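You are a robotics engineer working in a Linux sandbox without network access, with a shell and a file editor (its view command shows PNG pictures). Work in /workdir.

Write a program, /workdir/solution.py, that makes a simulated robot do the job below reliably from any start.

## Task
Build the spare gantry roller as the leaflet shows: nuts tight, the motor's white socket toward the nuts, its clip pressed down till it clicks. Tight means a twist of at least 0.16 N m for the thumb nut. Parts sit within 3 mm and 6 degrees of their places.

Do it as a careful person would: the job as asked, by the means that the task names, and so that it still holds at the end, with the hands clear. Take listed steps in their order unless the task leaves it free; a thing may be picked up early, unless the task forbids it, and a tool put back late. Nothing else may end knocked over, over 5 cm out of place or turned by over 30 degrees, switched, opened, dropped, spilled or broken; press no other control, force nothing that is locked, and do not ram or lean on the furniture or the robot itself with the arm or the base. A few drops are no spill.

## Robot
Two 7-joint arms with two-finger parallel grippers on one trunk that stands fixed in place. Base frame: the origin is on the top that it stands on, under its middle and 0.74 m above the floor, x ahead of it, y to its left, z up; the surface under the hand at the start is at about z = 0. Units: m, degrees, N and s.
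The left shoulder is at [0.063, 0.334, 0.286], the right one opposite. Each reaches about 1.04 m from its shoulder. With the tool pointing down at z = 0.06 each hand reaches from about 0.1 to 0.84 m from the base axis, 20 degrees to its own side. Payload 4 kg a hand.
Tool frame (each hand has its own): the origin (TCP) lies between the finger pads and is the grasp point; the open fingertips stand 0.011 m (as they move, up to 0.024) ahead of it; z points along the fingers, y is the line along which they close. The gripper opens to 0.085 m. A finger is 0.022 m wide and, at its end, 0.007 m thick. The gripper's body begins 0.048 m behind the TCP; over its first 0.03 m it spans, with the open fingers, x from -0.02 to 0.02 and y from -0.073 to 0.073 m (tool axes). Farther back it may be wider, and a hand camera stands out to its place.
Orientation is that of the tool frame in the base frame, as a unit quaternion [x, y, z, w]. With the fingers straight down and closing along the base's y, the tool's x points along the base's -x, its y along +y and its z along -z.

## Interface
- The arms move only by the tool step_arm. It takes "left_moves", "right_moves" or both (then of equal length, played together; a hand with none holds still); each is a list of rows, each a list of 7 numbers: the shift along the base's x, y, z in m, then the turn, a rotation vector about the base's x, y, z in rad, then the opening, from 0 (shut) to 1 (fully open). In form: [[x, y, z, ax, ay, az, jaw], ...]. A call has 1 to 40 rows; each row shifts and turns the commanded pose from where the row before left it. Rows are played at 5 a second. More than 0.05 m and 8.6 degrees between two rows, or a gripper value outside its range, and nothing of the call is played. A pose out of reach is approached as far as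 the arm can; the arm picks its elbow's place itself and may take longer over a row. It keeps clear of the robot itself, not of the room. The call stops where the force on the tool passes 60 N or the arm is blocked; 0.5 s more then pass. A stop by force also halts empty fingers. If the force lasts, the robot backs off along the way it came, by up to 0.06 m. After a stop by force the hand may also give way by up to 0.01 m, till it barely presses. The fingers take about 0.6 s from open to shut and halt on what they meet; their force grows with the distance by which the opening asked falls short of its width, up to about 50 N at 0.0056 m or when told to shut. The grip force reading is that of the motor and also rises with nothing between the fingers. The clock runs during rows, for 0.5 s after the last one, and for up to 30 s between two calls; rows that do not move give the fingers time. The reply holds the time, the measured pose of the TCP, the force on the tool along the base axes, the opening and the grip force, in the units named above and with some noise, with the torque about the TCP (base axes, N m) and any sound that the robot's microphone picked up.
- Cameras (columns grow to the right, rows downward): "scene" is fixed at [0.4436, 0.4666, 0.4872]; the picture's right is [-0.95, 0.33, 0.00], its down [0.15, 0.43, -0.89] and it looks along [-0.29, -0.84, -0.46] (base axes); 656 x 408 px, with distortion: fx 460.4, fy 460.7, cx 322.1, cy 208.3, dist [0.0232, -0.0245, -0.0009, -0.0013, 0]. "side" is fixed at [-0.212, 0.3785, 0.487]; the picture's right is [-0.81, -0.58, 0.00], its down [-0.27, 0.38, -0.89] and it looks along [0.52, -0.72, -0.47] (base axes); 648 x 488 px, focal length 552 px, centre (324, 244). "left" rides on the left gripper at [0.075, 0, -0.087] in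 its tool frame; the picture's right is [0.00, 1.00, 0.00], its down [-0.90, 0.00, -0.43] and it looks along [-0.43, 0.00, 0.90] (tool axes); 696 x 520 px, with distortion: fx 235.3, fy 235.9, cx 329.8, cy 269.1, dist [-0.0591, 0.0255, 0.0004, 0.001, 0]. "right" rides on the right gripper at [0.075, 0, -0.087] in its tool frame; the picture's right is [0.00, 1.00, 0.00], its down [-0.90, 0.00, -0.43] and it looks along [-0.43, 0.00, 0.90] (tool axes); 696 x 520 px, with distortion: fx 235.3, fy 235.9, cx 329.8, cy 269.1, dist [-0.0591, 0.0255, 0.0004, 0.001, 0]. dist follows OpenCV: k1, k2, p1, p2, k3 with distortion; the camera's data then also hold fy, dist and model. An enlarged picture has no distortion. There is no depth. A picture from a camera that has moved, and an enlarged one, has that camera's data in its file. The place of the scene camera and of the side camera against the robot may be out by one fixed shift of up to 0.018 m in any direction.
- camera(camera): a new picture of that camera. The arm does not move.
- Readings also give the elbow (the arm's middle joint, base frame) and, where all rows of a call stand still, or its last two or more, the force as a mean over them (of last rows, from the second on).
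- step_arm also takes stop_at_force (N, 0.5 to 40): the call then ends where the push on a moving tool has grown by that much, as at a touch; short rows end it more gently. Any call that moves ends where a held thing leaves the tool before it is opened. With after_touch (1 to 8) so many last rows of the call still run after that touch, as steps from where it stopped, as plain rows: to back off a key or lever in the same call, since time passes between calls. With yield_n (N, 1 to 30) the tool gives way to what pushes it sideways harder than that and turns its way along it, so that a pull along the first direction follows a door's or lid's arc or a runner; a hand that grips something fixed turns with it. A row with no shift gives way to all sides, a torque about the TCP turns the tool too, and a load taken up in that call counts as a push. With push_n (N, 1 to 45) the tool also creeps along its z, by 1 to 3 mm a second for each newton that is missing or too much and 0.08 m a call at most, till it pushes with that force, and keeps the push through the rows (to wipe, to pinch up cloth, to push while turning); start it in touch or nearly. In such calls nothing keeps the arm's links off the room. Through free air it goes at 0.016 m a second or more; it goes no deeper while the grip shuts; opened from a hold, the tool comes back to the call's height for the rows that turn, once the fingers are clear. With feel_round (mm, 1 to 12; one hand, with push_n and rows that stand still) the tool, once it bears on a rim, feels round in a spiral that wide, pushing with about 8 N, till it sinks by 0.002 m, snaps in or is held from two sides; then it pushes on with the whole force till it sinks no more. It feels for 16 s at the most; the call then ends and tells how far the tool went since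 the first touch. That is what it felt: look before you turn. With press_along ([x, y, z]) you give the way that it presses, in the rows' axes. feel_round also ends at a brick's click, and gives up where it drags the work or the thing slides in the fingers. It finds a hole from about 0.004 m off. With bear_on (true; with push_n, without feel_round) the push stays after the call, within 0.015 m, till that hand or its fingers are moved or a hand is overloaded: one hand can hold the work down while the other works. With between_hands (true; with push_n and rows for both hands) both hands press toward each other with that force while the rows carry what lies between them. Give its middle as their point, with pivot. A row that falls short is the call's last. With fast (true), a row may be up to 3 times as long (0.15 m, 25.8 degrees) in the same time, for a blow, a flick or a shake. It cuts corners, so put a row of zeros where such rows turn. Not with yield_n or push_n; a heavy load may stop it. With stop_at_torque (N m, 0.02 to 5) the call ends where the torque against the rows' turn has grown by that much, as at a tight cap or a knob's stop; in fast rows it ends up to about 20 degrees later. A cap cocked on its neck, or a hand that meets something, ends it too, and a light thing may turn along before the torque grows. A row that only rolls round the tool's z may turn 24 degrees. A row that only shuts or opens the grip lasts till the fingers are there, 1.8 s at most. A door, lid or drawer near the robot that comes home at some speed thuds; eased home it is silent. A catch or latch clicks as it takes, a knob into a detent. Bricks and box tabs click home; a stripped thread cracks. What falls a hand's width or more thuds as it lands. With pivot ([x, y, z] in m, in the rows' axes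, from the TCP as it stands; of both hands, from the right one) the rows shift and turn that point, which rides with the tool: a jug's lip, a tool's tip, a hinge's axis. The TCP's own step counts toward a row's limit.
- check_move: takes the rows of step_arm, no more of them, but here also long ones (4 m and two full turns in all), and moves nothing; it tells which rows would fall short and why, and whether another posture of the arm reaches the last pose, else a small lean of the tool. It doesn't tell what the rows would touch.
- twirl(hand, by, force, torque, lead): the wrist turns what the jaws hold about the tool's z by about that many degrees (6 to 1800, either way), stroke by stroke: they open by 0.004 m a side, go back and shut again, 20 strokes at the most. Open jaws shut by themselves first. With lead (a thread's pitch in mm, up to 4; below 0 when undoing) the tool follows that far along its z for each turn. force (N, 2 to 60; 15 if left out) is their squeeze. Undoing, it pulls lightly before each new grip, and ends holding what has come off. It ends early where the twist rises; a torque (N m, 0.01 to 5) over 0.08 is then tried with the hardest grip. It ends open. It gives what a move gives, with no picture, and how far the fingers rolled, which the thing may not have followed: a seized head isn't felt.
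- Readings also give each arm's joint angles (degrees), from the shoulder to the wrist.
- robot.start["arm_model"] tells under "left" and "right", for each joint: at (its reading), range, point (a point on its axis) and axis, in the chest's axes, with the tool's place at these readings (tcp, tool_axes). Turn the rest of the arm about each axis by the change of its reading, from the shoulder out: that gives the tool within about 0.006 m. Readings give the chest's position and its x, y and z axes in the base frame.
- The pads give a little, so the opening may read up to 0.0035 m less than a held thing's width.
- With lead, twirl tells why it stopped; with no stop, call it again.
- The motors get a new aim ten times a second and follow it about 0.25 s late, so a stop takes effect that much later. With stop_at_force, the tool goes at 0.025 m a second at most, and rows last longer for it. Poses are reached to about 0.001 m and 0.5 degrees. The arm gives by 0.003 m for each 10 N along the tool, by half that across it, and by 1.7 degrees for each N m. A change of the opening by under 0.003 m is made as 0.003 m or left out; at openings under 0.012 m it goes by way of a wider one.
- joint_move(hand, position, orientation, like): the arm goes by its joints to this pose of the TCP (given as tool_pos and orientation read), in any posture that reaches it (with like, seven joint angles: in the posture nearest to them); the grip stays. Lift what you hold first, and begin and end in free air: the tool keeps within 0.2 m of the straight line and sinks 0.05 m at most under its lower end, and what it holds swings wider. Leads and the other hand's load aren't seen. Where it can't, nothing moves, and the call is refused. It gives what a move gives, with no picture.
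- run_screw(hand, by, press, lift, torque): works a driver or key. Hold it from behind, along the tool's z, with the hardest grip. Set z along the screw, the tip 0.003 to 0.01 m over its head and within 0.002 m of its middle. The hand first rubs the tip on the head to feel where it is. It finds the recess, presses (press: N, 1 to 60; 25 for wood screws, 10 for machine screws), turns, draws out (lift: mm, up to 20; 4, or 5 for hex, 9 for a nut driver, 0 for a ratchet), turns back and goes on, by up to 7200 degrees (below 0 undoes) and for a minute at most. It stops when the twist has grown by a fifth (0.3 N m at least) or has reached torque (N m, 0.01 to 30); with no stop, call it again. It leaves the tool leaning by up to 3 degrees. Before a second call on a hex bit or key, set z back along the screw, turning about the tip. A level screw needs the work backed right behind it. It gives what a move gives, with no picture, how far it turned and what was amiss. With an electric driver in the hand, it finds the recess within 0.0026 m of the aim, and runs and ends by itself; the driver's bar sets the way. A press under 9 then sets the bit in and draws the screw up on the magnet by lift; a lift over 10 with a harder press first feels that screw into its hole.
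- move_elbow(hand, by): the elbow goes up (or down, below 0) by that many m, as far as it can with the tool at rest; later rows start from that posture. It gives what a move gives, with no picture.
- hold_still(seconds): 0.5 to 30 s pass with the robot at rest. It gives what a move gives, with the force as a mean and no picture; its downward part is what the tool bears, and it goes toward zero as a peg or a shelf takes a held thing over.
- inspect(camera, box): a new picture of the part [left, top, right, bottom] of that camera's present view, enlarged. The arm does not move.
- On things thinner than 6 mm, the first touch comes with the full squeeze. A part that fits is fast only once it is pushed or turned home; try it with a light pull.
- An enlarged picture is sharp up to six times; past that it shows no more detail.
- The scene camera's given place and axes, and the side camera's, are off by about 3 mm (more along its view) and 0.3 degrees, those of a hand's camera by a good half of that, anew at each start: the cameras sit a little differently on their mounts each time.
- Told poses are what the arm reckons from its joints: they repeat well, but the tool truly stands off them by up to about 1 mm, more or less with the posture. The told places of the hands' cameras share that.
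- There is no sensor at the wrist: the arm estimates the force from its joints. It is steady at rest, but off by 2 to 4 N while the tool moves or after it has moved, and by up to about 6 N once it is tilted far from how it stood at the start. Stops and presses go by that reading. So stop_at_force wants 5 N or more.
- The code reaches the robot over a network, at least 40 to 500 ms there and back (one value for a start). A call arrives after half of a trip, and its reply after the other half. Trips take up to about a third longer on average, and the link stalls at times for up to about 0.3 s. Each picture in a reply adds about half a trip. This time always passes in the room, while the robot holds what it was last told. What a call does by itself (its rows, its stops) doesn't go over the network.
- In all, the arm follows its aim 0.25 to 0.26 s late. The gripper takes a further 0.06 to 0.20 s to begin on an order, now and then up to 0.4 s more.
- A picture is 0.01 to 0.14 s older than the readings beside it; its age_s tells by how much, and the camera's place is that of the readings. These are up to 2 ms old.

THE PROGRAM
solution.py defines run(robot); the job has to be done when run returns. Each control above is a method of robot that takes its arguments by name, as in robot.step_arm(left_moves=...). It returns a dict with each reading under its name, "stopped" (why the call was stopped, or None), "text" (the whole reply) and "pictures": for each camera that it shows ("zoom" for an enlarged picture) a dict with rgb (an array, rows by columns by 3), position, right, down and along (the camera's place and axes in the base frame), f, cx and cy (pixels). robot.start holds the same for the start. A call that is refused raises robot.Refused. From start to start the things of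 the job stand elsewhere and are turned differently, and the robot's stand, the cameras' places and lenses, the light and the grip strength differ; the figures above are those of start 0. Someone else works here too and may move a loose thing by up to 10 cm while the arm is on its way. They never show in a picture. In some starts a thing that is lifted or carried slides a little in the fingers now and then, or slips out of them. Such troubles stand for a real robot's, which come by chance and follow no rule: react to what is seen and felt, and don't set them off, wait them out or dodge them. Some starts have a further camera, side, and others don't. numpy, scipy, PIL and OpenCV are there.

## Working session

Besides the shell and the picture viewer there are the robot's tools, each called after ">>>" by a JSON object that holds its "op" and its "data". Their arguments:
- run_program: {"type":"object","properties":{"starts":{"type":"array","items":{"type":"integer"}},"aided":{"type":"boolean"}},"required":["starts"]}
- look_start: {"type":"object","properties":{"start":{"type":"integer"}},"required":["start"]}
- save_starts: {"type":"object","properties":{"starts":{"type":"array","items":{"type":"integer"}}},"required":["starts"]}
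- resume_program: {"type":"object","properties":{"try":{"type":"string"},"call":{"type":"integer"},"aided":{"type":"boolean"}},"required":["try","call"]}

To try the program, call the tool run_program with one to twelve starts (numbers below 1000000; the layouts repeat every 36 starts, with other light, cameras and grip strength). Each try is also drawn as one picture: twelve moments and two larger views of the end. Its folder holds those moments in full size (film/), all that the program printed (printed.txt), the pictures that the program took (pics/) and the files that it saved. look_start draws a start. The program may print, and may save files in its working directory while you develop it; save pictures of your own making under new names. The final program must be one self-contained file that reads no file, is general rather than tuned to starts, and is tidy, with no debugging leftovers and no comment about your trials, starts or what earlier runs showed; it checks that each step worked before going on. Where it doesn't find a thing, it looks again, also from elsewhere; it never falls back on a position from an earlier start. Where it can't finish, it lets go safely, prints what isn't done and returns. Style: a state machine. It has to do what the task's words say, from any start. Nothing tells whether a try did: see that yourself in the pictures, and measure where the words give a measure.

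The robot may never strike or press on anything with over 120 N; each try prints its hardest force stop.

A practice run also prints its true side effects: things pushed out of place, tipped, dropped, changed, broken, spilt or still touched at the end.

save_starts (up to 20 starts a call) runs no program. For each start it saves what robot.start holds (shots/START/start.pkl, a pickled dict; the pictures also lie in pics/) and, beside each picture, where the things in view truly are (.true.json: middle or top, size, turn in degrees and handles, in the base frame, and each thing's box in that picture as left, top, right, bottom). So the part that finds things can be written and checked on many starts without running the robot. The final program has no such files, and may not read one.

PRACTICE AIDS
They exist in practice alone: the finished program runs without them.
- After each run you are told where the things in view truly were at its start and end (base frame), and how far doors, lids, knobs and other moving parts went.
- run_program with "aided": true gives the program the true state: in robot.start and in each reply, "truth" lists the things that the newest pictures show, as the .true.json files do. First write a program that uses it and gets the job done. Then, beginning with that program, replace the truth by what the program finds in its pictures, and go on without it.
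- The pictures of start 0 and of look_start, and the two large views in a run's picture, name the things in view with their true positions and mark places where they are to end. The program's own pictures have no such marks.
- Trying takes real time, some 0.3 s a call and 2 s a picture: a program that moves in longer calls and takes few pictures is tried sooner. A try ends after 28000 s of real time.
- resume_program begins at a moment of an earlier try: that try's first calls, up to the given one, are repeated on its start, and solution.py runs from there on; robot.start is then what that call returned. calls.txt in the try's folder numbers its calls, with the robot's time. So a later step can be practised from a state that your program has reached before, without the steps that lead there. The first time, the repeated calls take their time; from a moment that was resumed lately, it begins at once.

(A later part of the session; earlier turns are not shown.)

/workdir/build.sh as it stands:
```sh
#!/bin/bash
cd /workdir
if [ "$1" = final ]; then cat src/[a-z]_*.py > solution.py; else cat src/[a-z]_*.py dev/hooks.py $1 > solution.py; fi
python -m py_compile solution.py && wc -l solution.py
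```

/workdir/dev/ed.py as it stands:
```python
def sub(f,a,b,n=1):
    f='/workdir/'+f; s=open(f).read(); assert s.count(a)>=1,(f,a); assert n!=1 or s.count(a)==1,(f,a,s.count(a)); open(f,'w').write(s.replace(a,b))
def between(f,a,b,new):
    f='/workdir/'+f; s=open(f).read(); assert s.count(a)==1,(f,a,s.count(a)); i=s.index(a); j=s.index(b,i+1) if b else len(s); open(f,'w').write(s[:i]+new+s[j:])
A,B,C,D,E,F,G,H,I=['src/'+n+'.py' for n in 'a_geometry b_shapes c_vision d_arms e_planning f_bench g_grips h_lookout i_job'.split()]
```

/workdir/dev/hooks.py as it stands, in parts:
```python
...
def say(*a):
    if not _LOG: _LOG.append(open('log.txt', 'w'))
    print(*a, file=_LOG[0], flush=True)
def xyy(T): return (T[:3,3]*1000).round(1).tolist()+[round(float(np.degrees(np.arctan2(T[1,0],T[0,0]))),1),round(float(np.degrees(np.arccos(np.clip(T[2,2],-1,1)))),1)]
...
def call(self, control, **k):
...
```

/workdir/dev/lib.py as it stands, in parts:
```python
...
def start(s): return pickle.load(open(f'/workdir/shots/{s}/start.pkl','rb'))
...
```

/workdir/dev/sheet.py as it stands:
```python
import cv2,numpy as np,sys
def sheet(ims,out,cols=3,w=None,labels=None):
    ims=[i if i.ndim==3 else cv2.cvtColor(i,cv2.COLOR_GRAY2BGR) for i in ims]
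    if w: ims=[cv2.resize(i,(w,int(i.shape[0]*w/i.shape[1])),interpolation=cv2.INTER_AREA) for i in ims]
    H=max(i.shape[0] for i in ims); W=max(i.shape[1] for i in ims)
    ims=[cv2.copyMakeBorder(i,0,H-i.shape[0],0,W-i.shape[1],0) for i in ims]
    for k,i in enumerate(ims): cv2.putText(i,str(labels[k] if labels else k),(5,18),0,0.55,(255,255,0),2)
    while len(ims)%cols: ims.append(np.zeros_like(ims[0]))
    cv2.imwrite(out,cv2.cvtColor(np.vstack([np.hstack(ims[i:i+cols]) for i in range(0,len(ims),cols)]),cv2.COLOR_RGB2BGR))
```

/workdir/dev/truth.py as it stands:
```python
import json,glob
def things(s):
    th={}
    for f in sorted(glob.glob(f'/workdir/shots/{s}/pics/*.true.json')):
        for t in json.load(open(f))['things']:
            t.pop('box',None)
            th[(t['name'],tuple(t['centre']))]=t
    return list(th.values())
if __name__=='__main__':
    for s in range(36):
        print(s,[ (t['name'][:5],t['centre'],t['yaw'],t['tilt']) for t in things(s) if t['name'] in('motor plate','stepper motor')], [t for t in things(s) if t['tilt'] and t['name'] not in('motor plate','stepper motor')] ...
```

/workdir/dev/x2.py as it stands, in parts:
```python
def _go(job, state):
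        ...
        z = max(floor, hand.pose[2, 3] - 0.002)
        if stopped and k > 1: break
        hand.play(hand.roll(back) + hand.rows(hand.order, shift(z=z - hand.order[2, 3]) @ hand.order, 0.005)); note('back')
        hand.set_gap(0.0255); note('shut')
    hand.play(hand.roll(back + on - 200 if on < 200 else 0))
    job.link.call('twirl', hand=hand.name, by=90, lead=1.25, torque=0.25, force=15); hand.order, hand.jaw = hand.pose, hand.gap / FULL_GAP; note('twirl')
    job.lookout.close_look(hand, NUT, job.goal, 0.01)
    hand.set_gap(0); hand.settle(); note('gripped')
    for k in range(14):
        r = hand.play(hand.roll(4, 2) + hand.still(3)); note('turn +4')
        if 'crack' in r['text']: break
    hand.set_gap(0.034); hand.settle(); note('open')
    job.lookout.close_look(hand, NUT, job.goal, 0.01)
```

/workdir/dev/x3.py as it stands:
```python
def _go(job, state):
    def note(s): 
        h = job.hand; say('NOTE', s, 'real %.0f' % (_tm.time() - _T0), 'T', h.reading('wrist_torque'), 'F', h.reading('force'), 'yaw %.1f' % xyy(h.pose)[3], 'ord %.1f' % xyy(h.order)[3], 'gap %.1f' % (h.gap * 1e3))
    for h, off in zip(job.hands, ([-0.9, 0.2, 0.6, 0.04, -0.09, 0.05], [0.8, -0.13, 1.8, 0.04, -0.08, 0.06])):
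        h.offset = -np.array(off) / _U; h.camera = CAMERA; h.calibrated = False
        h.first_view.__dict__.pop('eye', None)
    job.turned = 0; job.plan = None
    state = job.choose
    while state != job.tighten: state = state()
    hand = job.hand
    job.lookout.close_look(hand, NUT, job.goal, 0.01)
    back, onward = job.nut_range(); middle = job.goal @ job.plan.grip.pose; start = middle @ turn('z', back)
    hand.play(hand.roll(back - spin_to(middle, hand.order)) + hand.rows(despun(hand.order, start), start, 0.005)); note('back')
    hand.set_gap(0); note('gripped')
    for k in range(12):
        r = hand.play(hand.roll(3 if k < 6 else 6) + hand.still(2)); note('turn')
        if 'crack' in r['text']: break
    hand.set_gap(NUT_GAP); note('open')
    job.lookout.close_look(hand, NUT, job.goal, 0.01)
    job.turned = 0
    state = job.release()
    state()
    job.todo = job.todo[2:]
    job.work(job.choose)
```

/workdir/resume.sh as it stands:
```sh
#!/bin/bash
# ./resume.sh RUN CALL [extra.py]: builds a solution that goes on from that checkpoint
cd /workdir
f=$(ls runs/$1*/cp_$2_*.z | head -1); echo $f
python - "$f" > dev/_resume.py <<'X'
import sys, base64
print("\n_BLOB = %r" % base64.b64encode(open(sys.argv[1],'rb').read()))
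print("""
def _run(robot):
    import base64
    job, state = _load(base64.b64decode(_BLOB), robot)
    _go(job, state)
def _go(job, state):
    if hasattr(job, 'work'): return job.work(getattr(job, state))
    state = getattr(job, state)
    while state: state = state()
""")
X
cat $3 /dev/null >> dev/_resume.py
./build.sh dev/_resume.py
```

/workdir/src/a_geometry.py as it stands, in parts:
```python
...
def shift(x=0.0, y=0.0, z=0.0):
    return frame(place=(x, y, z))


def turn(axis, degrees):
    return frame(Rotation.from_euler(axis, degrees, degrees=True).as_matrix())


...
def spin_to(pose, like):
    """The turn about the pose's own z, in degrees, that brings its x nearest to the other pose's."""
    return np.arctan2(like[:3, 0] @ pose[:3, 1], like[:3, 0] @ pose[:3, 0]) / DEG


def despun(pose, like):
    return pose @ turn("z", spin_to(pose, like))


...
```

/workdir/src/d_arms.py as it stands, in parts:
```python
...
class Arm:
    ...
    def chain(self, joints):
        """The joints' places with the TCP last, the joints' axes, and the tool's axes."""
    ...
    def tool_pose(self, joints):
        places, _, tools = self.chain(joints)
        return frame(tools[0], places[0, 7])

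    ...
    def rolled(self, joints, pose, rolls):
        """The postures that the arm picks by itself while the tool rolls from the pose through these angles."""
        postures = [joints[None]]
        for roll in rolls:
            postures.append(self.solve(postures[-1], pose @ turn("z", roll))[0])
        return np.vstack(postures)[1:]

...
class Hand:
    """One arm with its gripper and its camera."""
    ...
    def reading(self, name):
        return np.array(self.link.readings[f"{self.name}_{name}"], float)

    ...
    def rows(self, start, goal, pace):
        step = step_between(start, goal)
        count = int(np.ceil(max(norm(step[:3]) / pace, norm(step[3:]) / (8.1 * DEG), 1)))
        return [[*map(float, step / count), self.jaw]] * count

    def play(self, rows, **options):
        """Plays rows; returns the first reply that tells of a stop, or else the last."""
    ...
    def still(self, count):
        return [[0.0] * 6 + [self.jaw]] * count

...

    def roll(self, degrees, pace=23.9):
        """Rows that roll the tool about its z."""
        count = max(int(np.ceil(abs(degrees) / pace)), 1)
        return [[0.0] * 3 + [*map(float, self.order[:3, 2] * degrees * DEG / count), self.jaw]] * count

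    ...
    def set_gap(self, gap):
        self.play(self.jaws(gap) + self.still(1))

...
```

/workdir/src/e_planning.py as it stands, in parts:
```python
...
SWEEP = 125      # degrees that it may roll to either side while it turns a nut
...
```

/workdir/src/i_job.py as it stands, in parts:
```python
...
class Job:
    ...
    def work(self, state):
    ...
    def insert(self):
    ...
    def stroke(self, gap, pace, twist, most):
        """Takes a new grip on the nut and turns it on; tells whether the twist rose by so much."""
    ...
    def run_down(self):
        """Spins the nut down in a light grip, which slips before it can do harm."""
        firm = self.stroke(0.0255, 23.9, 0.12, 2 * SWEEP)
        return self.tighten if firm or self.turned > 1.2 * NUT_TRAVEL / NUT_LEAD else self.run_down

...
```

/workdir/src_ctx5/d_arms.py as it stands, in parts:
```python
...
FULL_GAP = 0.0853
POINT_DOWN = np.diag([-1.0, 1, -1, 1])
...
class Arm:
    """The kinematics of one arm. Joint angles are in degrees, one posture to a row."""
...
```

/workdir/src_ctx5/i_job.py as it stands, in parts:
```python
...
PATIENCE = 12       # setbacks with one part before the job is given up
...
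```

```bash
cd /workdir && cat > dev/t12.py <<'X'
from lib import *
S=start(3); arm=Arm(S['arm_model']['right'],np.array(S['chest position']))
def elbow(q): return arm.chain(np.array(q,float))[0][0,3].round(3)
for q0,roll,q1 in [([56,30,-2,111,2,39,46],120,[78,32,30,112,-24,42,-49]),([79,32,31,112,-23,42,-50],-245,[15,54,-73,109,59,66,119]),([15,54,-73,109,59,66,119],250,[102,50,74,112,-55,64,-24]),([102,50,74,113,-56,64,-23],-245,[13,64,-84,109,67,77,92]),([13,64,-84,109,67,77,92],80,[26,39,-47,110,38,48,58]),([26,39,-47,110,38,48,58],-80,[14,60,-78,110,64,71,115]),([14,60,-78,110,64,71,115],54,[16,52,-68,110,57,61,67]),([52,30,-5,110,1,42,158],315,[103,67,94,112,-67,87,-92])]:
    q0=np.array(q0,float); T=arm.tool_pose(q0); p=arm.rolled(q0,T,np.linspace(0,roll,40))[-1]
    print(roll,'real',np.array(q1)-q0,'least-norm',(p-q0).round(),elbow(q1))
X
python dev/t12.py; grep twirl runs/015_start3/log.txt | cut -c1-420 | head -5; grep -B3 -m1 twirl runs/015_start3/log.txt | grep step_arm | cut -c1-200; cat runs/018_start3/calls.txt | sed -n 214,219p | cut -c1-600
```

```text
120 real [ 22.   2.  32.   1. -26.   3. -95.] least-norm [ 24.   2.  34.   1. -26.   3. -95.] [ 0.113 -0.11   0.641]
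-245 real [ -64.   22. -104.   -3.   82.   24.  169.] least-norm [-47.   4. -68.  -2.  54.   2. 193.] [ 0.388 -0.252  0.538]
250 real [  87.   -4.  147.    3. -114.   -2. -143.] least-norm [  35.  -24.   62.    1.  -49.  -26. -205.] [ 0.002 -0.009  0.552]
-245 real [ -89.   14. -158.   -4.  123.   13.  115.] least-norm [-37. -20. -63.  -1.  46. -25. 200.] [ 0.428 -0.256  0.476]
80 real [ 13. -25.  37.   1. -29. -29. -34.] least-norm [  2. -11.  13.   0.  -9. -13. -72.] [ 0.298 -0.222  0.616]
-80 real [-12.  21. -31.   0.  26.  23.  57.] least-norm [ -9.  10. -19.  -0.  16.  11.  66.] [ 0.413 -0.253  0.501]
54 real [  2.  -8.  10.   0.  -7. -10. -48.] least-norm [  2.  -7.   9.   0.  -7.  -9. -48.] [ 0.378 -0.248  0.549]
315 real [  51.   37.   99.    2.  -68.   45. -250.] least-norm [  49.   22.   82.    2.  -57.   27. -259.] [-0.016  0.053  0.444]
#202 t516.1 cpu0.0 twirl right {'by': 720, 'lead': 1.25, 'torque': 0.25, 'force': 15} -> [280.3  14.1  96.5] F[0.4, -1.1, 1.4] gap41.3 gf0 q[ 75  32  26 112 -20  42 -98] | fingers rolled: 720.0 / strokes: 6
#204 t575.3 cpu0.0 twirl right {'by': 720, 'lead': 1.25, 'torque': 0.25, 'force': 15} -> [279.8  14.4  92.3] F[-0.4, 0.0, 1.8] gap41.3 gf0 q[ 72  32  22 112 -20  40 -97] | fingers rolled: 720.0 / strokes: 6
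#206 t628.8 cpu0.0 twirl right {'by': 720, 'lead': 1.25, 'torque': 0.25, 'force': 15} -> [281.8  13.6  90.2] F[-0.2, -1.0, -0.4] gap41.3 gf0 q[ 56  31   0 110  -2  39 -35] | fingers rolled: 499.0 / strokes: 6 STOP:the twist at the wrist rose to the torque asked for
#232 t746.6 cpu0.0 twirl left {'by': 720, 'lead': 1.25, 'torque': 0.25, 'force': 15} -> [280.9 -70.5 100.6] F[1.2, -1.0, -0.2] gap42.5 gf0 q[ 44  36 -22 102  15  44  45] | fingers rolled: 720.0 / strokes: 6
#234 t805.4 cpu0.0 twirl left {'by': 720, 'lead': 1.25, 'torque': 0.25, 'force': 15} -> [281.3 -70.3  99. ] F[0.3, 1.1, 0.5] gap42.5 gf0 q[ 41  37 -28 102  20  44  41] | fingers rolled: 720.0 / strokes: 6
#201 t455.2 cpu0.1 step_arm right {'stop_at_force': 6} 12rows d[  0.3  -2.4 -31.6] jaw0.0 -> [282.1  11.2 101.9] F[0.6, -0.7, 3.0] gap28.0 gf37 q[  57   30    0  110    0   40 -117] T[0.12, 0.05, -0.0
214 493.2 s step_arm
215 497.8 s step_arm
216 499.1 s step_arm
217 502.9 s step_arm
218 505.6 s step_arm
219 506.9 s step_arm
```

```bash
cd /workdir && python - <<'X'
import sys; sys.path.insert(0,'dev')
from ed import *
sub(I,"self.stroke(0.0255, 23.9, 0.12, 2 * SWEEP)","self.stroke(0.0255, 16, 0.22, 2 * SWEEP)")
sub(D,"def roll(self, degrees, pace=23.9):","def roll(self, degrees, pace=16):")
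sub('dev/x3.py',"""    state = job.choose
    while state != job.tighten: state = state()
""","""    state = job.choose
    job.todo = [job.todo[2]] + job.todo[:2] + job.todo[3:]
    while state != job.tighten or job.turned < 1600: state = (job.run_down if state == job.tighten else state)()
""")
sub('dev/x3.py',"range(12)","range(14)")
sub('dev/x3.py',"3 if k < 6 else 6","4 if k < 8 else 7")
sub('dev/x3.py',"    job.work(job.choose)","    global PATIENCE; PATIENCE = 1\n    job.seek = job.give_up\n    job.work(job.choose)")
X
./resume.sh 015 189 dev/x3.py
```

```text
runs/015_start3/cp_189_choose.z
2301 solution.py
```

>>> {"op": "resume_program", "data": {"try": "015_start3", "call": 189}}

```text
start 3: the program ran to its end; ended at 707 s after 109 calls; force stops 0; side effects: none; picture: runs/019_start3/film.png
truly, at the start (base frame, m): spacer middle [0.462, 0.136, 0.005], turned -115.0 degrees; spacer middle [0.427, 0.062, 0.005], turned -155.0 degrees; grooved wheel middle [0.222, 0.114, 0.007], turned 111.0 degrees; spacer middle [0.046, 0.132, 0.005], turned 176.0 degrees; spacer middle [0.059, 0.258, 0.005], turned 132.0 degrees; grooved wheel middle [0.309, 0.229, 0.007], turned 157.0 degrees; spacer middle [0.178, -0.1, 0.005], turned -132.0 degrees; spacer middle [0.248, 0.166, 0.005], turned -14.0 degrees; grooved wheel middle [0.334, 0.352, 0.007], turned 64.0 degrees; belt idler middle [0.425, 0.201, 0.006], turned -166.0 degrees; belt idler middle [0.079, 0.055, 0.006], turned -67.0 degrees; motor plate middle [0.375, -0.2, 0.019], turned 14.0 degrees; stepper motor middle [0.245, -0.52, 0.038], turned -109.0 degrees; thumb nut middle [0.518, -0.405, 0.009], turned -84.0 degrees; thumb nut middle [0.181, -0.291, 0.009], turned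 17.0 degrees; thumb nut middle [0.266, -0.311, 0.009], turned -158.0 degrees
truly, at the end (base frame, m): grooved wheel middle [0.282, 0.012, 0.033], turned 87.0 degrees; grooved wheel middle [0.23, -0.029, 0.033], turned 17.0 degrees; motor plate middle [0.284, -0.029, 0.061], turned -90.0 degrees; stepper motor middle [0.326, -0.029, 0.067], turned -90.0 degrees; thumb nut middle [0.23, -0.03, 0.068], turned 16.0 degrees; thumb nut middle [0.181, -0.291, 0.009], turned 17.0 degrees; thumb nut middle [0.266, -0.311, 0.009], turned -158.0 degrees; motor clip middle [0.329, -0.029, 0.083], turned -91.0 degrees; bolt plate middle [0.284, -0.03, 0.036], turned -90.0 degrees; plate rest middle [0.29, -0.168, 0.007], turned -82.0 degrees; roller leaflet middle [0.597, -0.064, 0.133], turned -93.0 degrees; motor block middle [0.26, -0.395, 0.015], turned -90.0 degrees
The gantry roller is built.
```

```bash
cd /workdir; cat runs/019_start3/log.txt | cut -c1-290 | grep -v "joint_move\|inspect\|hold_still\|^==" | sed -n '8,200p' | grep -v "3rows d\[0. 0. 0.\] jaw0.0 -> .*\]$" | grep -v "2rows d\[0. 0. 0.\] jaw35" | sed 's/step_arm right//; s/cpu0.. //'
```

```text
held nut [-0.1 -0.1  0.5 -0.1  0.2 -0. ] sup0.82 col0.90 seen0.97
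seat [-1.4 -0.5 -0.1  0.3  0.8 -0.1] sup0.80 seen0.96
#209 t481.1  {'stop_at_force': 6} 13rows d[ -0.2  -0.8 -33.9] jaw0.0 -> [229.9 -28.9 100.8] F[2.1, -1.5, 2.7] gap27.2 gf37 q[ 59  24  -1 122   1  34 -46] T[0.2, 0.25, -0.01] STOP:stopped in row 10 ( touch
inserted [-0.2  0.2  5.5  0.  -0.4  0.3] entry 6.2
#210 t485.2   16rows d[-0.4 -0.1 -1.2] jaw0.0 -> [228.6 -29.2  99.5] F[-3.2, -1.0, 0.7] gap27.2 gf37 q[  85   26   32  123  -23   37 -141]
turned 125 real 108 [229.7, -29.2, 99.7, -104.9, 179.8]
#212 t491.1   17rows d[0.2 0.2 0.2] jaw35.0 -> [230.5 -28.6  99.3] F[-0.4, 0.5, -0.1] gap35.2 gf0 q[ 32  30 -39 121  30  39  50]
#213 t496.8  {'stop_at_torque': 0.22} 19rows d[ 0.   0.  -0.9] jaw25.5 -> [228.8 -28.9  99. ] F[-3.5, -1.2, 0.9] gap27.2 gf18 q[  95   30   47  123  -34   41 -135] T[0.06, 0.23, 0.04]
turned 375 real 176 [229.9, -29.0, 99.0, -109.9, 179.9]
#215 t503.6   17rows d[ 0. -0. -0.] jaw35.0 -> [230.5 -28.1  99. ] F[-0.6, -0.6, 0.9] gap34.8 gf0 q[ 32  30 -39 121  30  39  49]
#216 t509.5  {'stop_at_torque': 0.22} 19rows d[ 0.   0.  -0.9] jaw25.5 -> [229.1 -28.7  97.8] F[-4.4, -0.4, 0.8] gap27.2 gf18 q[  95   30   47  124  -34   41 -134] T[-0.04, -0.22, -0.09]
turned 625 real 241 [229.9, -29.0, 98.1, -109.9, 179.9]
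#218 t515.4   17rows d[ 0. -0. -0.] jaw35.0 -> [230.3 -28.1  98.1] F[-0.4, -1.5, 0.8] gap34.8 gf0 q[ 32  30 -39 121  31  39  49]
#219 t521.5  {'stop_at_torque': 0.22} 19rows d[ 0.   0.  -0.9] jaw25.5 -> [229.3 -29.2  97.3] F[-2.5, -0.8, 0.9] gap27.2 gf17 q[  95   30   47  124  -34   41 -134] T[-0.02, 0.06, 0.06]
turned 875 real 302 [229.9, -29.0, 97.3, -109.9, 179.9]
#221 t527.4   17rows d[ 0. -0.  0.] jaw35.0 -> [230.4 -29.2  97.1] F[-0.1, -0.7, 1.9] gap34.8 gf0 q[ 32  30 -39 121  31  38  49]
#222 t532.4  {'stop_at_torque': 0.22} 19rows d[ 0.   0.  -0.9] jaw25.5 -> [229.2 -28.5  95.7] F[-3.8, 0.5, 0.6] gap27.2 gf18 q[  94   30   46  124  -34   40 -134] T[0.09, -0.1, 0.07]
turned 1125 real 376 [229.9, -29.0, 96.4, -109.9, 179.9]
#224 t538.5   17rows d[ 0. -0. -0.] jaw35.0 -> [230.6 -28.2  96.2] F[-0.3, -1.8, 2.7] gap34.8 gf0 q[ 32  30 -38 121  30  38  50]
#225 t543.5  {'stop_at_torque': 0.22} 19rows d[ 0.   0.  -0.9] jaw25.5 -> [229.1 -28.4  94.8] F[-4.0, -1.4, 1.2] gap27.2 gf18 q[  96   31   49  124  -37   41 -132] T[0.1, 0.1, 0.03]
turned 1375 real 462 [229.9, -29.0, 95.5, -109.9, 179.9]
#227 t548.3   12rows d[ 0. -0.  0.] jaw35.0 -> [230.4 -29.1  95.6] F[0.2, -0.4, 1.7] gap34.8 gf0 q[ 52  25 -10 122   7  33 -12]
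#228 t552.4  {'stop_at_torque': 0.22} 10rows d[ 0.   0.  -0.4] jaw25.5 -> [229.7 -28.8  94.7] F[-2.7, 0.5, 0.4] gap28.5 gf17 q[ 87  28  36 124 -28  37 -86] T[-0.14, 0.06, -0.07]
turned 1485 real 527 [229.9, -29.0, 95.2, -54.9, 179.9]
#230 t556.3   8rows d[ 0. -0.  0.] jaw35.0 -> [230.7 -28.6  95.3] F[-1.4, -1.8, -1.1] gap34.8 gf0 q[ 43  27 -23 122  18  35 -23]
#231 t560.6  {'stop_at_torque': 0.22} 10rows d[ 0.   0.  -0.4] jaw25.5 -> [229.2 -29.   94.1] F[-0.7, -0.5, 1.6] gap28.5 gf17 q[ 90  28  40 124 -30  38 -84] T[0.05, 0.1, 0.07] STOP:stopped in row 10 (right hand): the torque grew by the amount asked; the commanded pose 
turned 1595 real 581 [229.2, -29.0, 94.1, -55.0, 179.7]
#233 t564.5   8rows d[ 0.7 -0.   0.7] jaw35.0 -> [229.8 -28.9  95.3] F[-0.6, 0.0, 1.1] gap34.8 gf0 q[ 42  27 -24 122  18  34 -24]
#234 t567.9  {'stop_at_torque': 0.22} 10rows d[ 0.   0.  -0.4] jaw25.5 -> [229.  -28.9  94.6] F[-1.5, 0.4, 1.8] gap28.5 gf17 q[ 85  27  32 124 -24  36 -64] T[-0.14, -0.07, -0.16] STOP:stopped in row 8 (right hand): the torque grew by the amount asked; the commanded pos
turned 1679 real 616 [229.0, -28.9, 94.6, -28.6, 179.9]
#237 t572.0   7rows d[ 0.9 -0.1 -1.2] jaw35.0 -> [229.6 -29.   93.6] F[-0.5, -1.5, 1.3] gap34.5 gf0 q[ 67  25   9 123  -7  33   2]
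NOTE back real 620 T [ 0.15 -0.02  0.02] F [-0.5 -1.5  1.3] yaw 55.3 ord 55.1 gap 34.5
#238 t573.3   2rows d[0. 0. 0.] jaw0.0 -> [229.5 -29.   93.6] F[-0.3, -1.4, 1.3] gap27.2 gf37 q[ 67  25   9 123  -7  33   2]
NOTE gripped real 630 T [0.15 0.   0.03] F [-0.3 -1.4  1.3] yaw 55.3 ord 55.1 gap 27.2
NOTE turn real 640 T [-0.26 -0.09 -0.02] F [-0.4  1.7  1.8] yaw 51.4 ord 51.1 gap 27.2
NOTE turn real 651 T [ 0.2  -0.05 -0.03] F [ 0.  -1.   2.9] yaw 47.6 ord 47.1 gap 27.2
NOTE turn real 661 T [-0.15  0.14  0.  ] F [0.7 0.4 0.9] yaw 43.7 ord 43.1 gap 27.2
NOTE turn real 671 T [-0.31 -0.07  0.03] F [0.5 0.7 2. ] yaw 39.2 ord 39.1 gap 27.2
NOTE turn real 681 T [-0.03  0.04  0.05] F [-0.1 -0.9  1.1] yaw 35.5 ord 35.1 gap 27.2
NOTE turn real 691 T [-0.19 -0.06 -0.07] F [0.  0.7 1.9] yaw 31.6 ord 31.1 gap 27.2
NOTE turn real 702 T [-0.09  0.06 -0.03] F [1.  0.  1.5] yaw 27.7 ord 27.1 gap 27.2
NOTE turn real 712 T [-0.14 -0.11 -0.11] F [-0.3  0.2  1.5] yaw 23.5 ord 23.1 gap 27.2
NOTE turn real 721 T [-0.1  -0.17 -0.06] F [-2.6  1.3 -0.5] yaw 16.3 ord 16.1 gap 27.2
NOTE turn real 731 T [-0.1  -0.17 -0.04] F [-3.6  0.7  0.2] yaw 9.6 ord 9.1 gap 27.2
NOTE turn real 741 T [-0.14 -0.13  0.07] F [-3.3  1.7  1.2] yaw 2.3 ord 2.1 gap 27.2
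NOTE turn real 752 T [-0.06  0.05 -0.05] F [-3.1  0.7  0.6] yaw -4.4 ord -4.9 gap 27.2
NOTE turn real 762 T [ 0.05 -0.05 -0.14] F [-2.6 -0.8  1.8] yaw -11.6 ord -11.9 gap 27.2
NOTE turn real 774 T [-0.12 -0.26  0.  ] F [-4.2  1.3  0. ] yaw -18.8 ord -18.9 gap 27.2
NOTE open real 780 T [-0.11 -0.05 -0.04] F [0.1 0.3 1.1] yaw -18.8 ord -18.9 gap 35.2
#255 t595.1   2rows d[0. 0. 0.] jaw40.0 -> [229.9 -28.9  93.5] F[-0.1, 0.5, 1.2] gap40.5 gf0 q[ 82  26  29 124 -22  35 -56]
#256 t596.6   4rows d[ 0.   0.  54.9] jaw40.0 -> [230.4 -29.1 149.3] F[0.4, -1.7, 0.3] gap40.5 gf0 q[ 86  19  33 120 -15  45 -62]
on_seat nut True [-0.3 -0.4 -0.6  0.3  0.2 -1.9] [0.85 0.99 1.  ]
plan motor [249.7, -519.8, 27.6, -18.4, 0.0] right pitch 0 cost 11.9 pick 3.6 place 0.1 [-45.  10.  -0. 131.   0.  39.  27.] [ 48.  22.  -0. 107.   0.  51. -48.] 
#258 t598.5   2rows d[0. 0. 0.] jaw62.0 -> [230.2 -29.1 148.5] F[0.2, -1.1, -0.2] gap62.5 gf0 q[ 86  19  33 120 -15  45 -62]
locate motor [248.6, -521.3, 28.1, -18.4, 0.3] [-1.1 -1.5  0.5 -0.1 -0.3  0. ] sup0.85 col1.00 seen1.00
#261 t609.9  {'stop_at_force': 8} 17rows d[ -1.2  -1.5 -74.5] jaw62.0 -> [ 248.3 -521.    70.7] F[0.2, 0.1, 1.8] gap62.5 gf0 q[-46  22   0 138  -1  20  28]
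#262 t611.9   2rows d[0. 0. 0.] jaw0.0 -> [ 248.5 -521.2   70.9] F[0.6, 1.1, 2.9] gap42.0 gf37 q[-46  22   0 138  -1  20  28]
#263 t614.2   8rows d[-0.3  0.1 90. ] jaw0.0 -> [ 247.4 -521.   161.1] F[0.1, -0.1, -4.2] gap42.0 gf36 q[-45   7   1 130   0  42  28]
held motor [ 0.4 -0.1 -0.2  0.  -0.1  0.1] sup0.85 col0.84 seen0.89
seat [ 0.2 -0.1 -0.2  0.2  0.6 -0.1] sup0.86 seen0.47
#267 t625.0  {'stop_at_force': 6} 20rows d[  0.5  -0.5 -67. ] jaw0.0 -> [328.6 -28.3 101.1] F[0.7, -1.4, -1.1] gap42.0 gf37 q[ 47  29  -1 112   1  39 -49] T[0.16, -0.05, -0.1] STOP:stopped in row 20 ( touch
inserted [ 0.1  0.4  0.3  0.  -0.1  0. ] entry 9.2
#268 t626.4   2rows d[0. 0. 0.] jaw62.0 -> [328.6 -28.3 101.2] F[0.3, -0.9, 1.2] gap62.5 gf0 q[ 47  29  -1 112   1  39 -49]
#269 t628.7   7rows d[ 0.   0.  85.7] jaw62.0 -> [328.6 -28.6 187.3] F[-0.1, -0.8, 0.0] gap62.5 gf0 q[ 47  21  -2 105   1  54 -49]
on_seat motor True [ 1.1 -0.  -0.7  0.1  0.6  0.2] [0.81 1.   0.9 ]
plan clip [364.4, -510.6, 10.7, -154.3, 89.7] right pitch 45 cost 27.6 pick 1.0 place 6.6 [-11.  54.  -0.  78.  19.  89.  20.] [  7.  62. -56.  71.  11.  95. 122.] 
locate clip [362.7, -512.1, 10.9, -163.1, 89.3] [-1.7 -1.5  0.2  0.1 -0.3 -0.2] sup0.89 col0.99 seen1.00
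#274 t639.9  {'stop_at_force': 8} 17rows d[ -1.7  -1.7 -74.5] jaw62.0 -> [ 413.2 -496.9   26. ] F[-1.1, -0.9, 3.8] gap62.5 gf0 q[-11  61   0  79  18  81  18]
#275 t641.8   2rows d[0. 0. 0.] jaw0.0 -> [ 413.3 -496.8   26.2] F[-0.9, -1.3, 3.8] gap49.5 gf36 q[-11  61   0  79  18  81  18]
#276 t644.1   8rows d[-0.4 -0.1 90. ] jaw0.0 -> [ 412.6 -496.6  116. ] F[0.5, 0.5, 2.7] gap49.5 gf37 q[-11  52   0  79  18  90  21]
held clip [-0.4 -0.   0.3 -0.1 -0.3 -0.1] sup0.79 col1.00 seen0.90
seat [-0.1 -0.7  0.2  0.3  0.8  0.1] sup0.71 seen0.54
#282 t661.0  {'stop_at_force': 6} 20rows d[  1.1  -0.8 -68.4] jaw0.0 -> [344.1 -29.  113.5] F[0.5, 0.3, 5.5] gap49.5 gf36 q[  8  67 -53  72  14  90 125] T[-0.3, -0.35, -0.08] STOP:stopped in row 20 ( touch
inserted [ 0.2 -0.   2.  -0.2  0.3  0.2] entry 48.0
#284 t680.3   2rows d[0. 0. 0.] jaw63.3 -> [344.5 -29.3 113.3] F[0.6, -0.7, 2.3] gap63.5 gf0 q[  7  67 -53  73  14  89 124]
#285 t682.5   7rows d[ 0.   0.  85.8] jaw63.3 -> [346.6 -28.3 196.2] F[0.4, -1.7, 1.4] gap63.5 gf0 q[  7  60 -56  70  10  97 122]
#287 t684.6   2rows d[0. 0. 0.] jaw0.0 -> [346.5 -28.3 195.5] F[0.2, -1.7, 1.5] gap0.0 gf30 q[  7  60 -56  70  10  97 122]
#290 t692.6  {'stop_at_force': 6} 13rows d[  0.   0. -35.] jaw0.0 -> [328.7 -28.8 137. ] F[-0.4, -1.6, 6.9] gap0.0 gf27 q[ 45  25  -4 109   2  46 130]
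#291 t694.9  {'push_n': 15} 8rows d[0. 0. 0.] jaw0.0 -> [328.9 -28.4 136.8] F[-1.8, -3.9, 16.4] gap0.0 gf27 q[ 45  26  -4 109   2  46 130]
#292 t697.3  {'push_n': 25} 8rows d[0. 0. 0.] jaw0.0 -> [328.8 -28.7 135.7] F[-2.4, -4.3, 24.8] gap0.0 gf26 q[ 45  26  -4 109   2  46 130] | heard: snap
#293 t699.6  {'push_n': 35} 8rows d[0. 0. 0.] jaw0.0 -> [328.9 -28.6 135.6] F[-3.8, -6.0, 33.6] gap0.0 gf27 q[ 45  26  -4 109   2  46 130]
#294 t701.9  {'push_n': 45} 8rows d[0. 0. 0.] jaw0.0 -> [328.9 -28.6 135.4] F[-6.3, -9.0, 46.3] gap0.0 gf27 q[ 44  26  -4 109   2  46 130]
#295 t703.5   4rows d[ 0.   0.  54.1] jaw0.0 -> [328.7 -29.5 170.6] F[0.3, 0.5, -0.1] gap0.0 gf30 q[ 44  22  -6 107   3  51 129]
#296 t705.2   2rows d[0. 0. 0.] jaw85.3 -> [328.6 -29.5 170.1] F[0.3, 0.7, 0.0] gap85.3 gf0 q[ 44  22  -6 107   3  51 129]
on_seat clip True [ 1.3  0.3 -0.4  0.2  0.1 -0.8] [0.86 0.94 0.81]
#298 t707.0   3rows d[ 0.  0. 50.] jaw85.3 -> [328.8 -29.  220.4] F[-0.7, -0.3, 0.0] gap85.3 gf0 q[ 43  18  -6 102   2  60 130]
```

View /workdir/runs/019_start3/film.png

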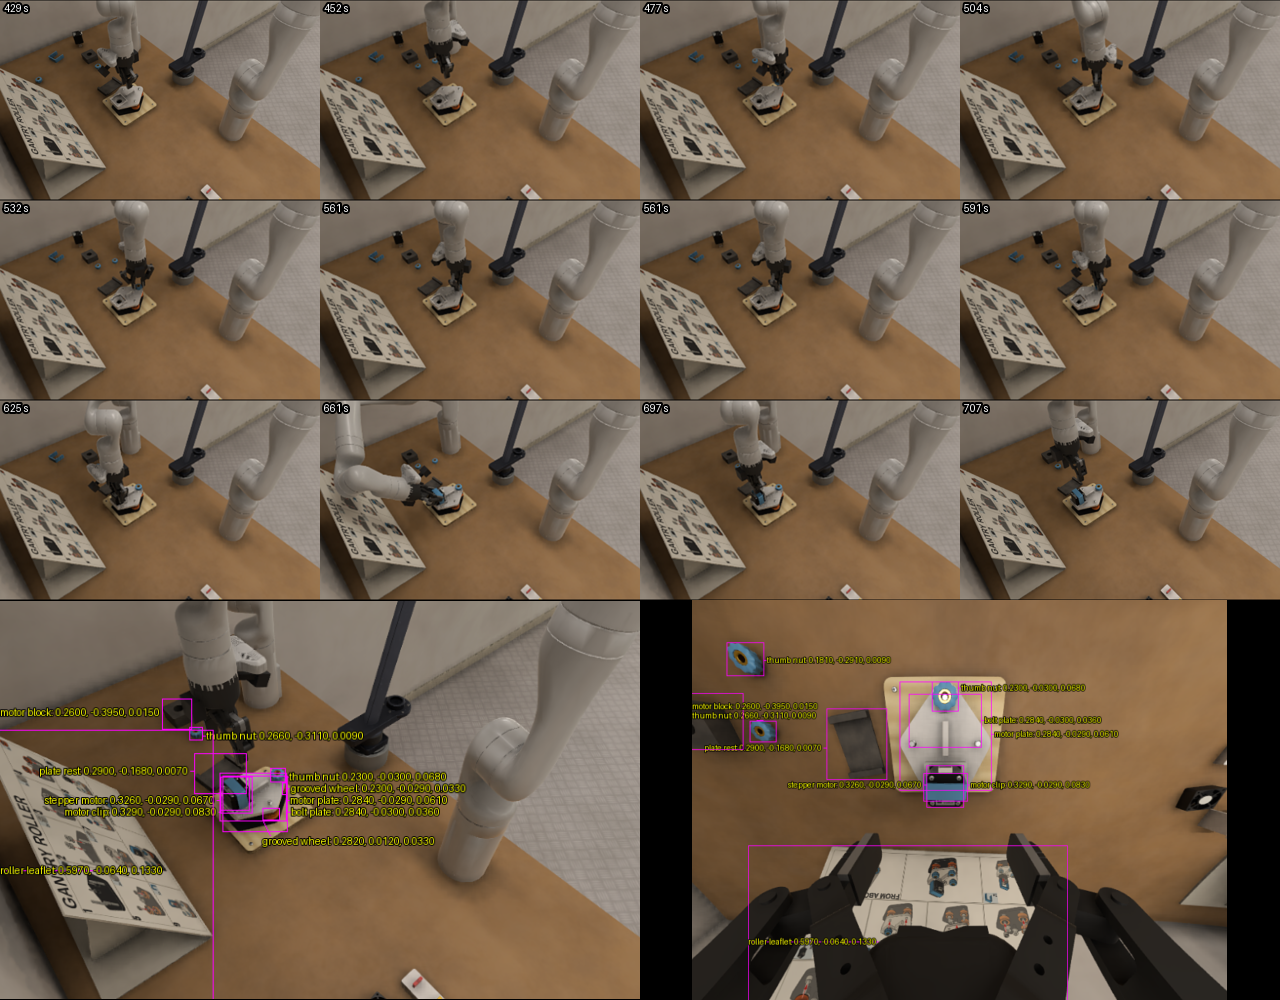

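```bash
cd /workdir && grep "^#283\|^#25[234]" runs/019_start3/log.txt | cut -c1-420; ls runs/019_start3/*.z; sed -n 250,256p runs/019_start3/calls.txt; cat > dev/x4.py <<'X'
def _go(job, state):
    hand = job.hand; hand.order = hand.pose; hand.jaw = hand.gap / FULL_GAP
    def note(s):
        r = job.link.call('camera', camera=hand.name); h = hand
        t = [x for x in r.get('truth', []) if 'nut' in str(x.get('name', x))]
        t = [x for x in t if abs(x['middle'][2] - 0.068) < 0.01] if t and isinstance(t[0], dict) else r.get('truth')
        say('NOTE', s, 'T', h.reading('wrist_torque'), 'F', h.reading('force'), 'yaw %.1f' % xyy(h.pose)[3], 'ord %.1f' % xyy(h.order)[3], 'gap %.1f' % (h.gap * 1e3), 'gf', h.reading('grasp_force'), str([(x.get('middle'), x.get('turn', x)) for x in t] if t and isinstance(t, list) else t)[:300])
    r = job.link.call('hold_still', seconds=0.5); say(list(r))
    hand.order = hand.pose
    middle = shift(0.2299, -0.029, 0.0936) @ turn('z', 0) @ POINT_DOWN
    middle = middle @ turn('z', 180) if abs(spin_to(middle, hand.pose)) > 90 else middle
    def back():
        hand.set_gap(NUT_GAP); start = middle @ turn('z', -55)
        hand.play(hand.roll(-55 - spin_to(middle, hand.order)) + hand.rows(despun(hand.order, start), start, 0.005))
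    high = 0
    for stroke in range(5):
        back(); hand.set_gap(0.0255); note('light')
        for k in range(7):
            hand.play(hand.roll(15) + hand.still(1)); note('turn')
            high += abs(hand.reading('wrist_torque')[2]) > 0.22
            if high >= 4: break
        if high >= 4: break
    back(); hand.set_gap(0); note('hard')
    for k in range(16):
        r = hand.play(hand.roll(4 if k < 10 else 10) + hand.still(1)); note('turn')
        if 'heard' in r['text']: break
    hand.set_gap(NUT_GAP); note('open')
X
./resume.sh 019 257 dev/x4.py
```

```text
#252 t592.0 cpu0.0 step_arm right  3rows d[0. 0. 0.] jaw0.0 -> [229.2 -29.2  93.2] F[-4.2, 1.3, 0.0] gap27.2 gf37 q[ 82  26  29 124 -22  35 -56]
#253 t593.4 cpu0.0 step_arm right  2rows d[0. 0. 0.] jaw35.0 -> [230.  -28.9  93.5] F[0.1, 0.3, 1.1] gap35.2 gf0 q[ 82  26  29 124 -22  35 -56]
#254 t593.4 cpu0.0 inspect right
#283 t678.3 cpu0.0 step_arm right {'push_n': 40, 'feel_round': 3, 'press_along': [0, 0, -1]} 3rows d[0. 0. 0.] jaw0.0 -> [344.3 -29.  113.1] F[-3.1, -1.6, 9.2] gap49.5 gf37 q[  7  67 -53  73  14  89 124] | the right tool went since the first touch: [0.0, 0.0, -0.0001]
runs/019_start3/cp_189_choose.z
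runs/019_start3/cp_206_aim.z
runs/019_start3/cp_257_choose.z
runs/019_start3/cp_264_aim.z
runs/019_start3/cp_270_choose.z
runs/019_start3/cp_279_aim.z
runs/019_start3/cp_282_snap.z
runs/019_start3/cp_285_press.z
runs/019_start3/cp_297_choose.z
250 589.4 s step_arm
251 590.7 s step_arm
252 592.0 s step_arm
253 593.4 s step_arm
254 593.6 s inspect
255 595.1 s step_arm
256 596.6 s step_arm
runs/019_start3/cp_257_choose.z
2301 solution.py
```

>>> {"op": "resume_program", "data": {"try": "019_start3", "call": 254, "aided": true}}

```text
start 3: the program ran to its end; ended at 600 s after 5 calls; force stops 0; side effects: ro nut0 is still touched; picture: runs/020_start3/film.png
truly, at the start (base frame, m): spacer middle [0.462, 0.136, 0.005], turned -115.0 degrees; spacer middle [0.427, 0.062, 0.005], turned -155.0 degrees; grooved wheel middle [0.222, 0.114, 0.007], turned 111.0 degrees; spacer middle [0.046, 0.132, 0.005], turned 176.0 degrees; spacer middle [0.059, 0.258, 0.005], turned 132.0 degrees; grooved wheel middle [0.309, 0.229, 0.007], turned 157.0 degrees; spacer middle [0.178, -0.1, 0.005], turned -132.0 degrees; spacer middle [0.248, 0.166, 0.005], turned -14.0 degrees; grooved wheel middle [0.334, 0.352, 0.007], turned 64.0 degrees; belt idler middle [0.425, 0.201, 0.006], turned -166.0 degrees; belt idler middle [0.079, 0.055, 0.006], turned -67.0 degrees; motor plate middle [0.375, -0.2, 0.019], turned 14.0 degrees; stepper motor middle [0.245, -0.52, 0.038], turned -109.0 degrees; thumb nut middle [0.518, -0.405, 0.009], turned -84.0 degrees; thumb nut middle [0.181, -0.291, 0.009], turned 17.0 degrees; thumb nut middle [0.266, -0.311, 0.009], turned -158.0 degrees
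truly, at the end (base frame, m): grooved wheel middle [0.281, 0.011, 0.033], turned 87.0 degrees; grooved wheel middle [0.23, -0.031, 0.033], turned 17.0 degrees; motor plate middle [0.284, -0.03, 0.061], turned -90.0 degrees; stepper motor middle [0.245, -0.52, 0.038], turned -109.0 degrees; thumb nut middle [0.23, -0.03, 0.068], turned 16.0 degrees; thumb nut middle [0.181, -0.291, 0.009], turned 17.0 degrees; thumb nut middle [0.266, -0.311, 0.009], turned -158.0 degrees; motor clip middle [0.387, -0.505, 0.01], turned 106.0 degrees; bolt plate middle [0.284, -0.03, 0.036], turned -90.0 degrees; plate rest middle [0.29, -0.168, 0.007], turned -82.0 degrees; roller leaflet middle [0.597, -0.064, 0.133], turned -93.0 degrees; motor block middle [0.26, -0.395, 0.015], turned -90.0 degrees
CRASH f abs(x['middle'][2] - 0.068) < 0.01] if t and isinstance(t[0], dict) else r.get('truth')
                             ~^^^^^^^^^^
KeyError: 'middle'
```

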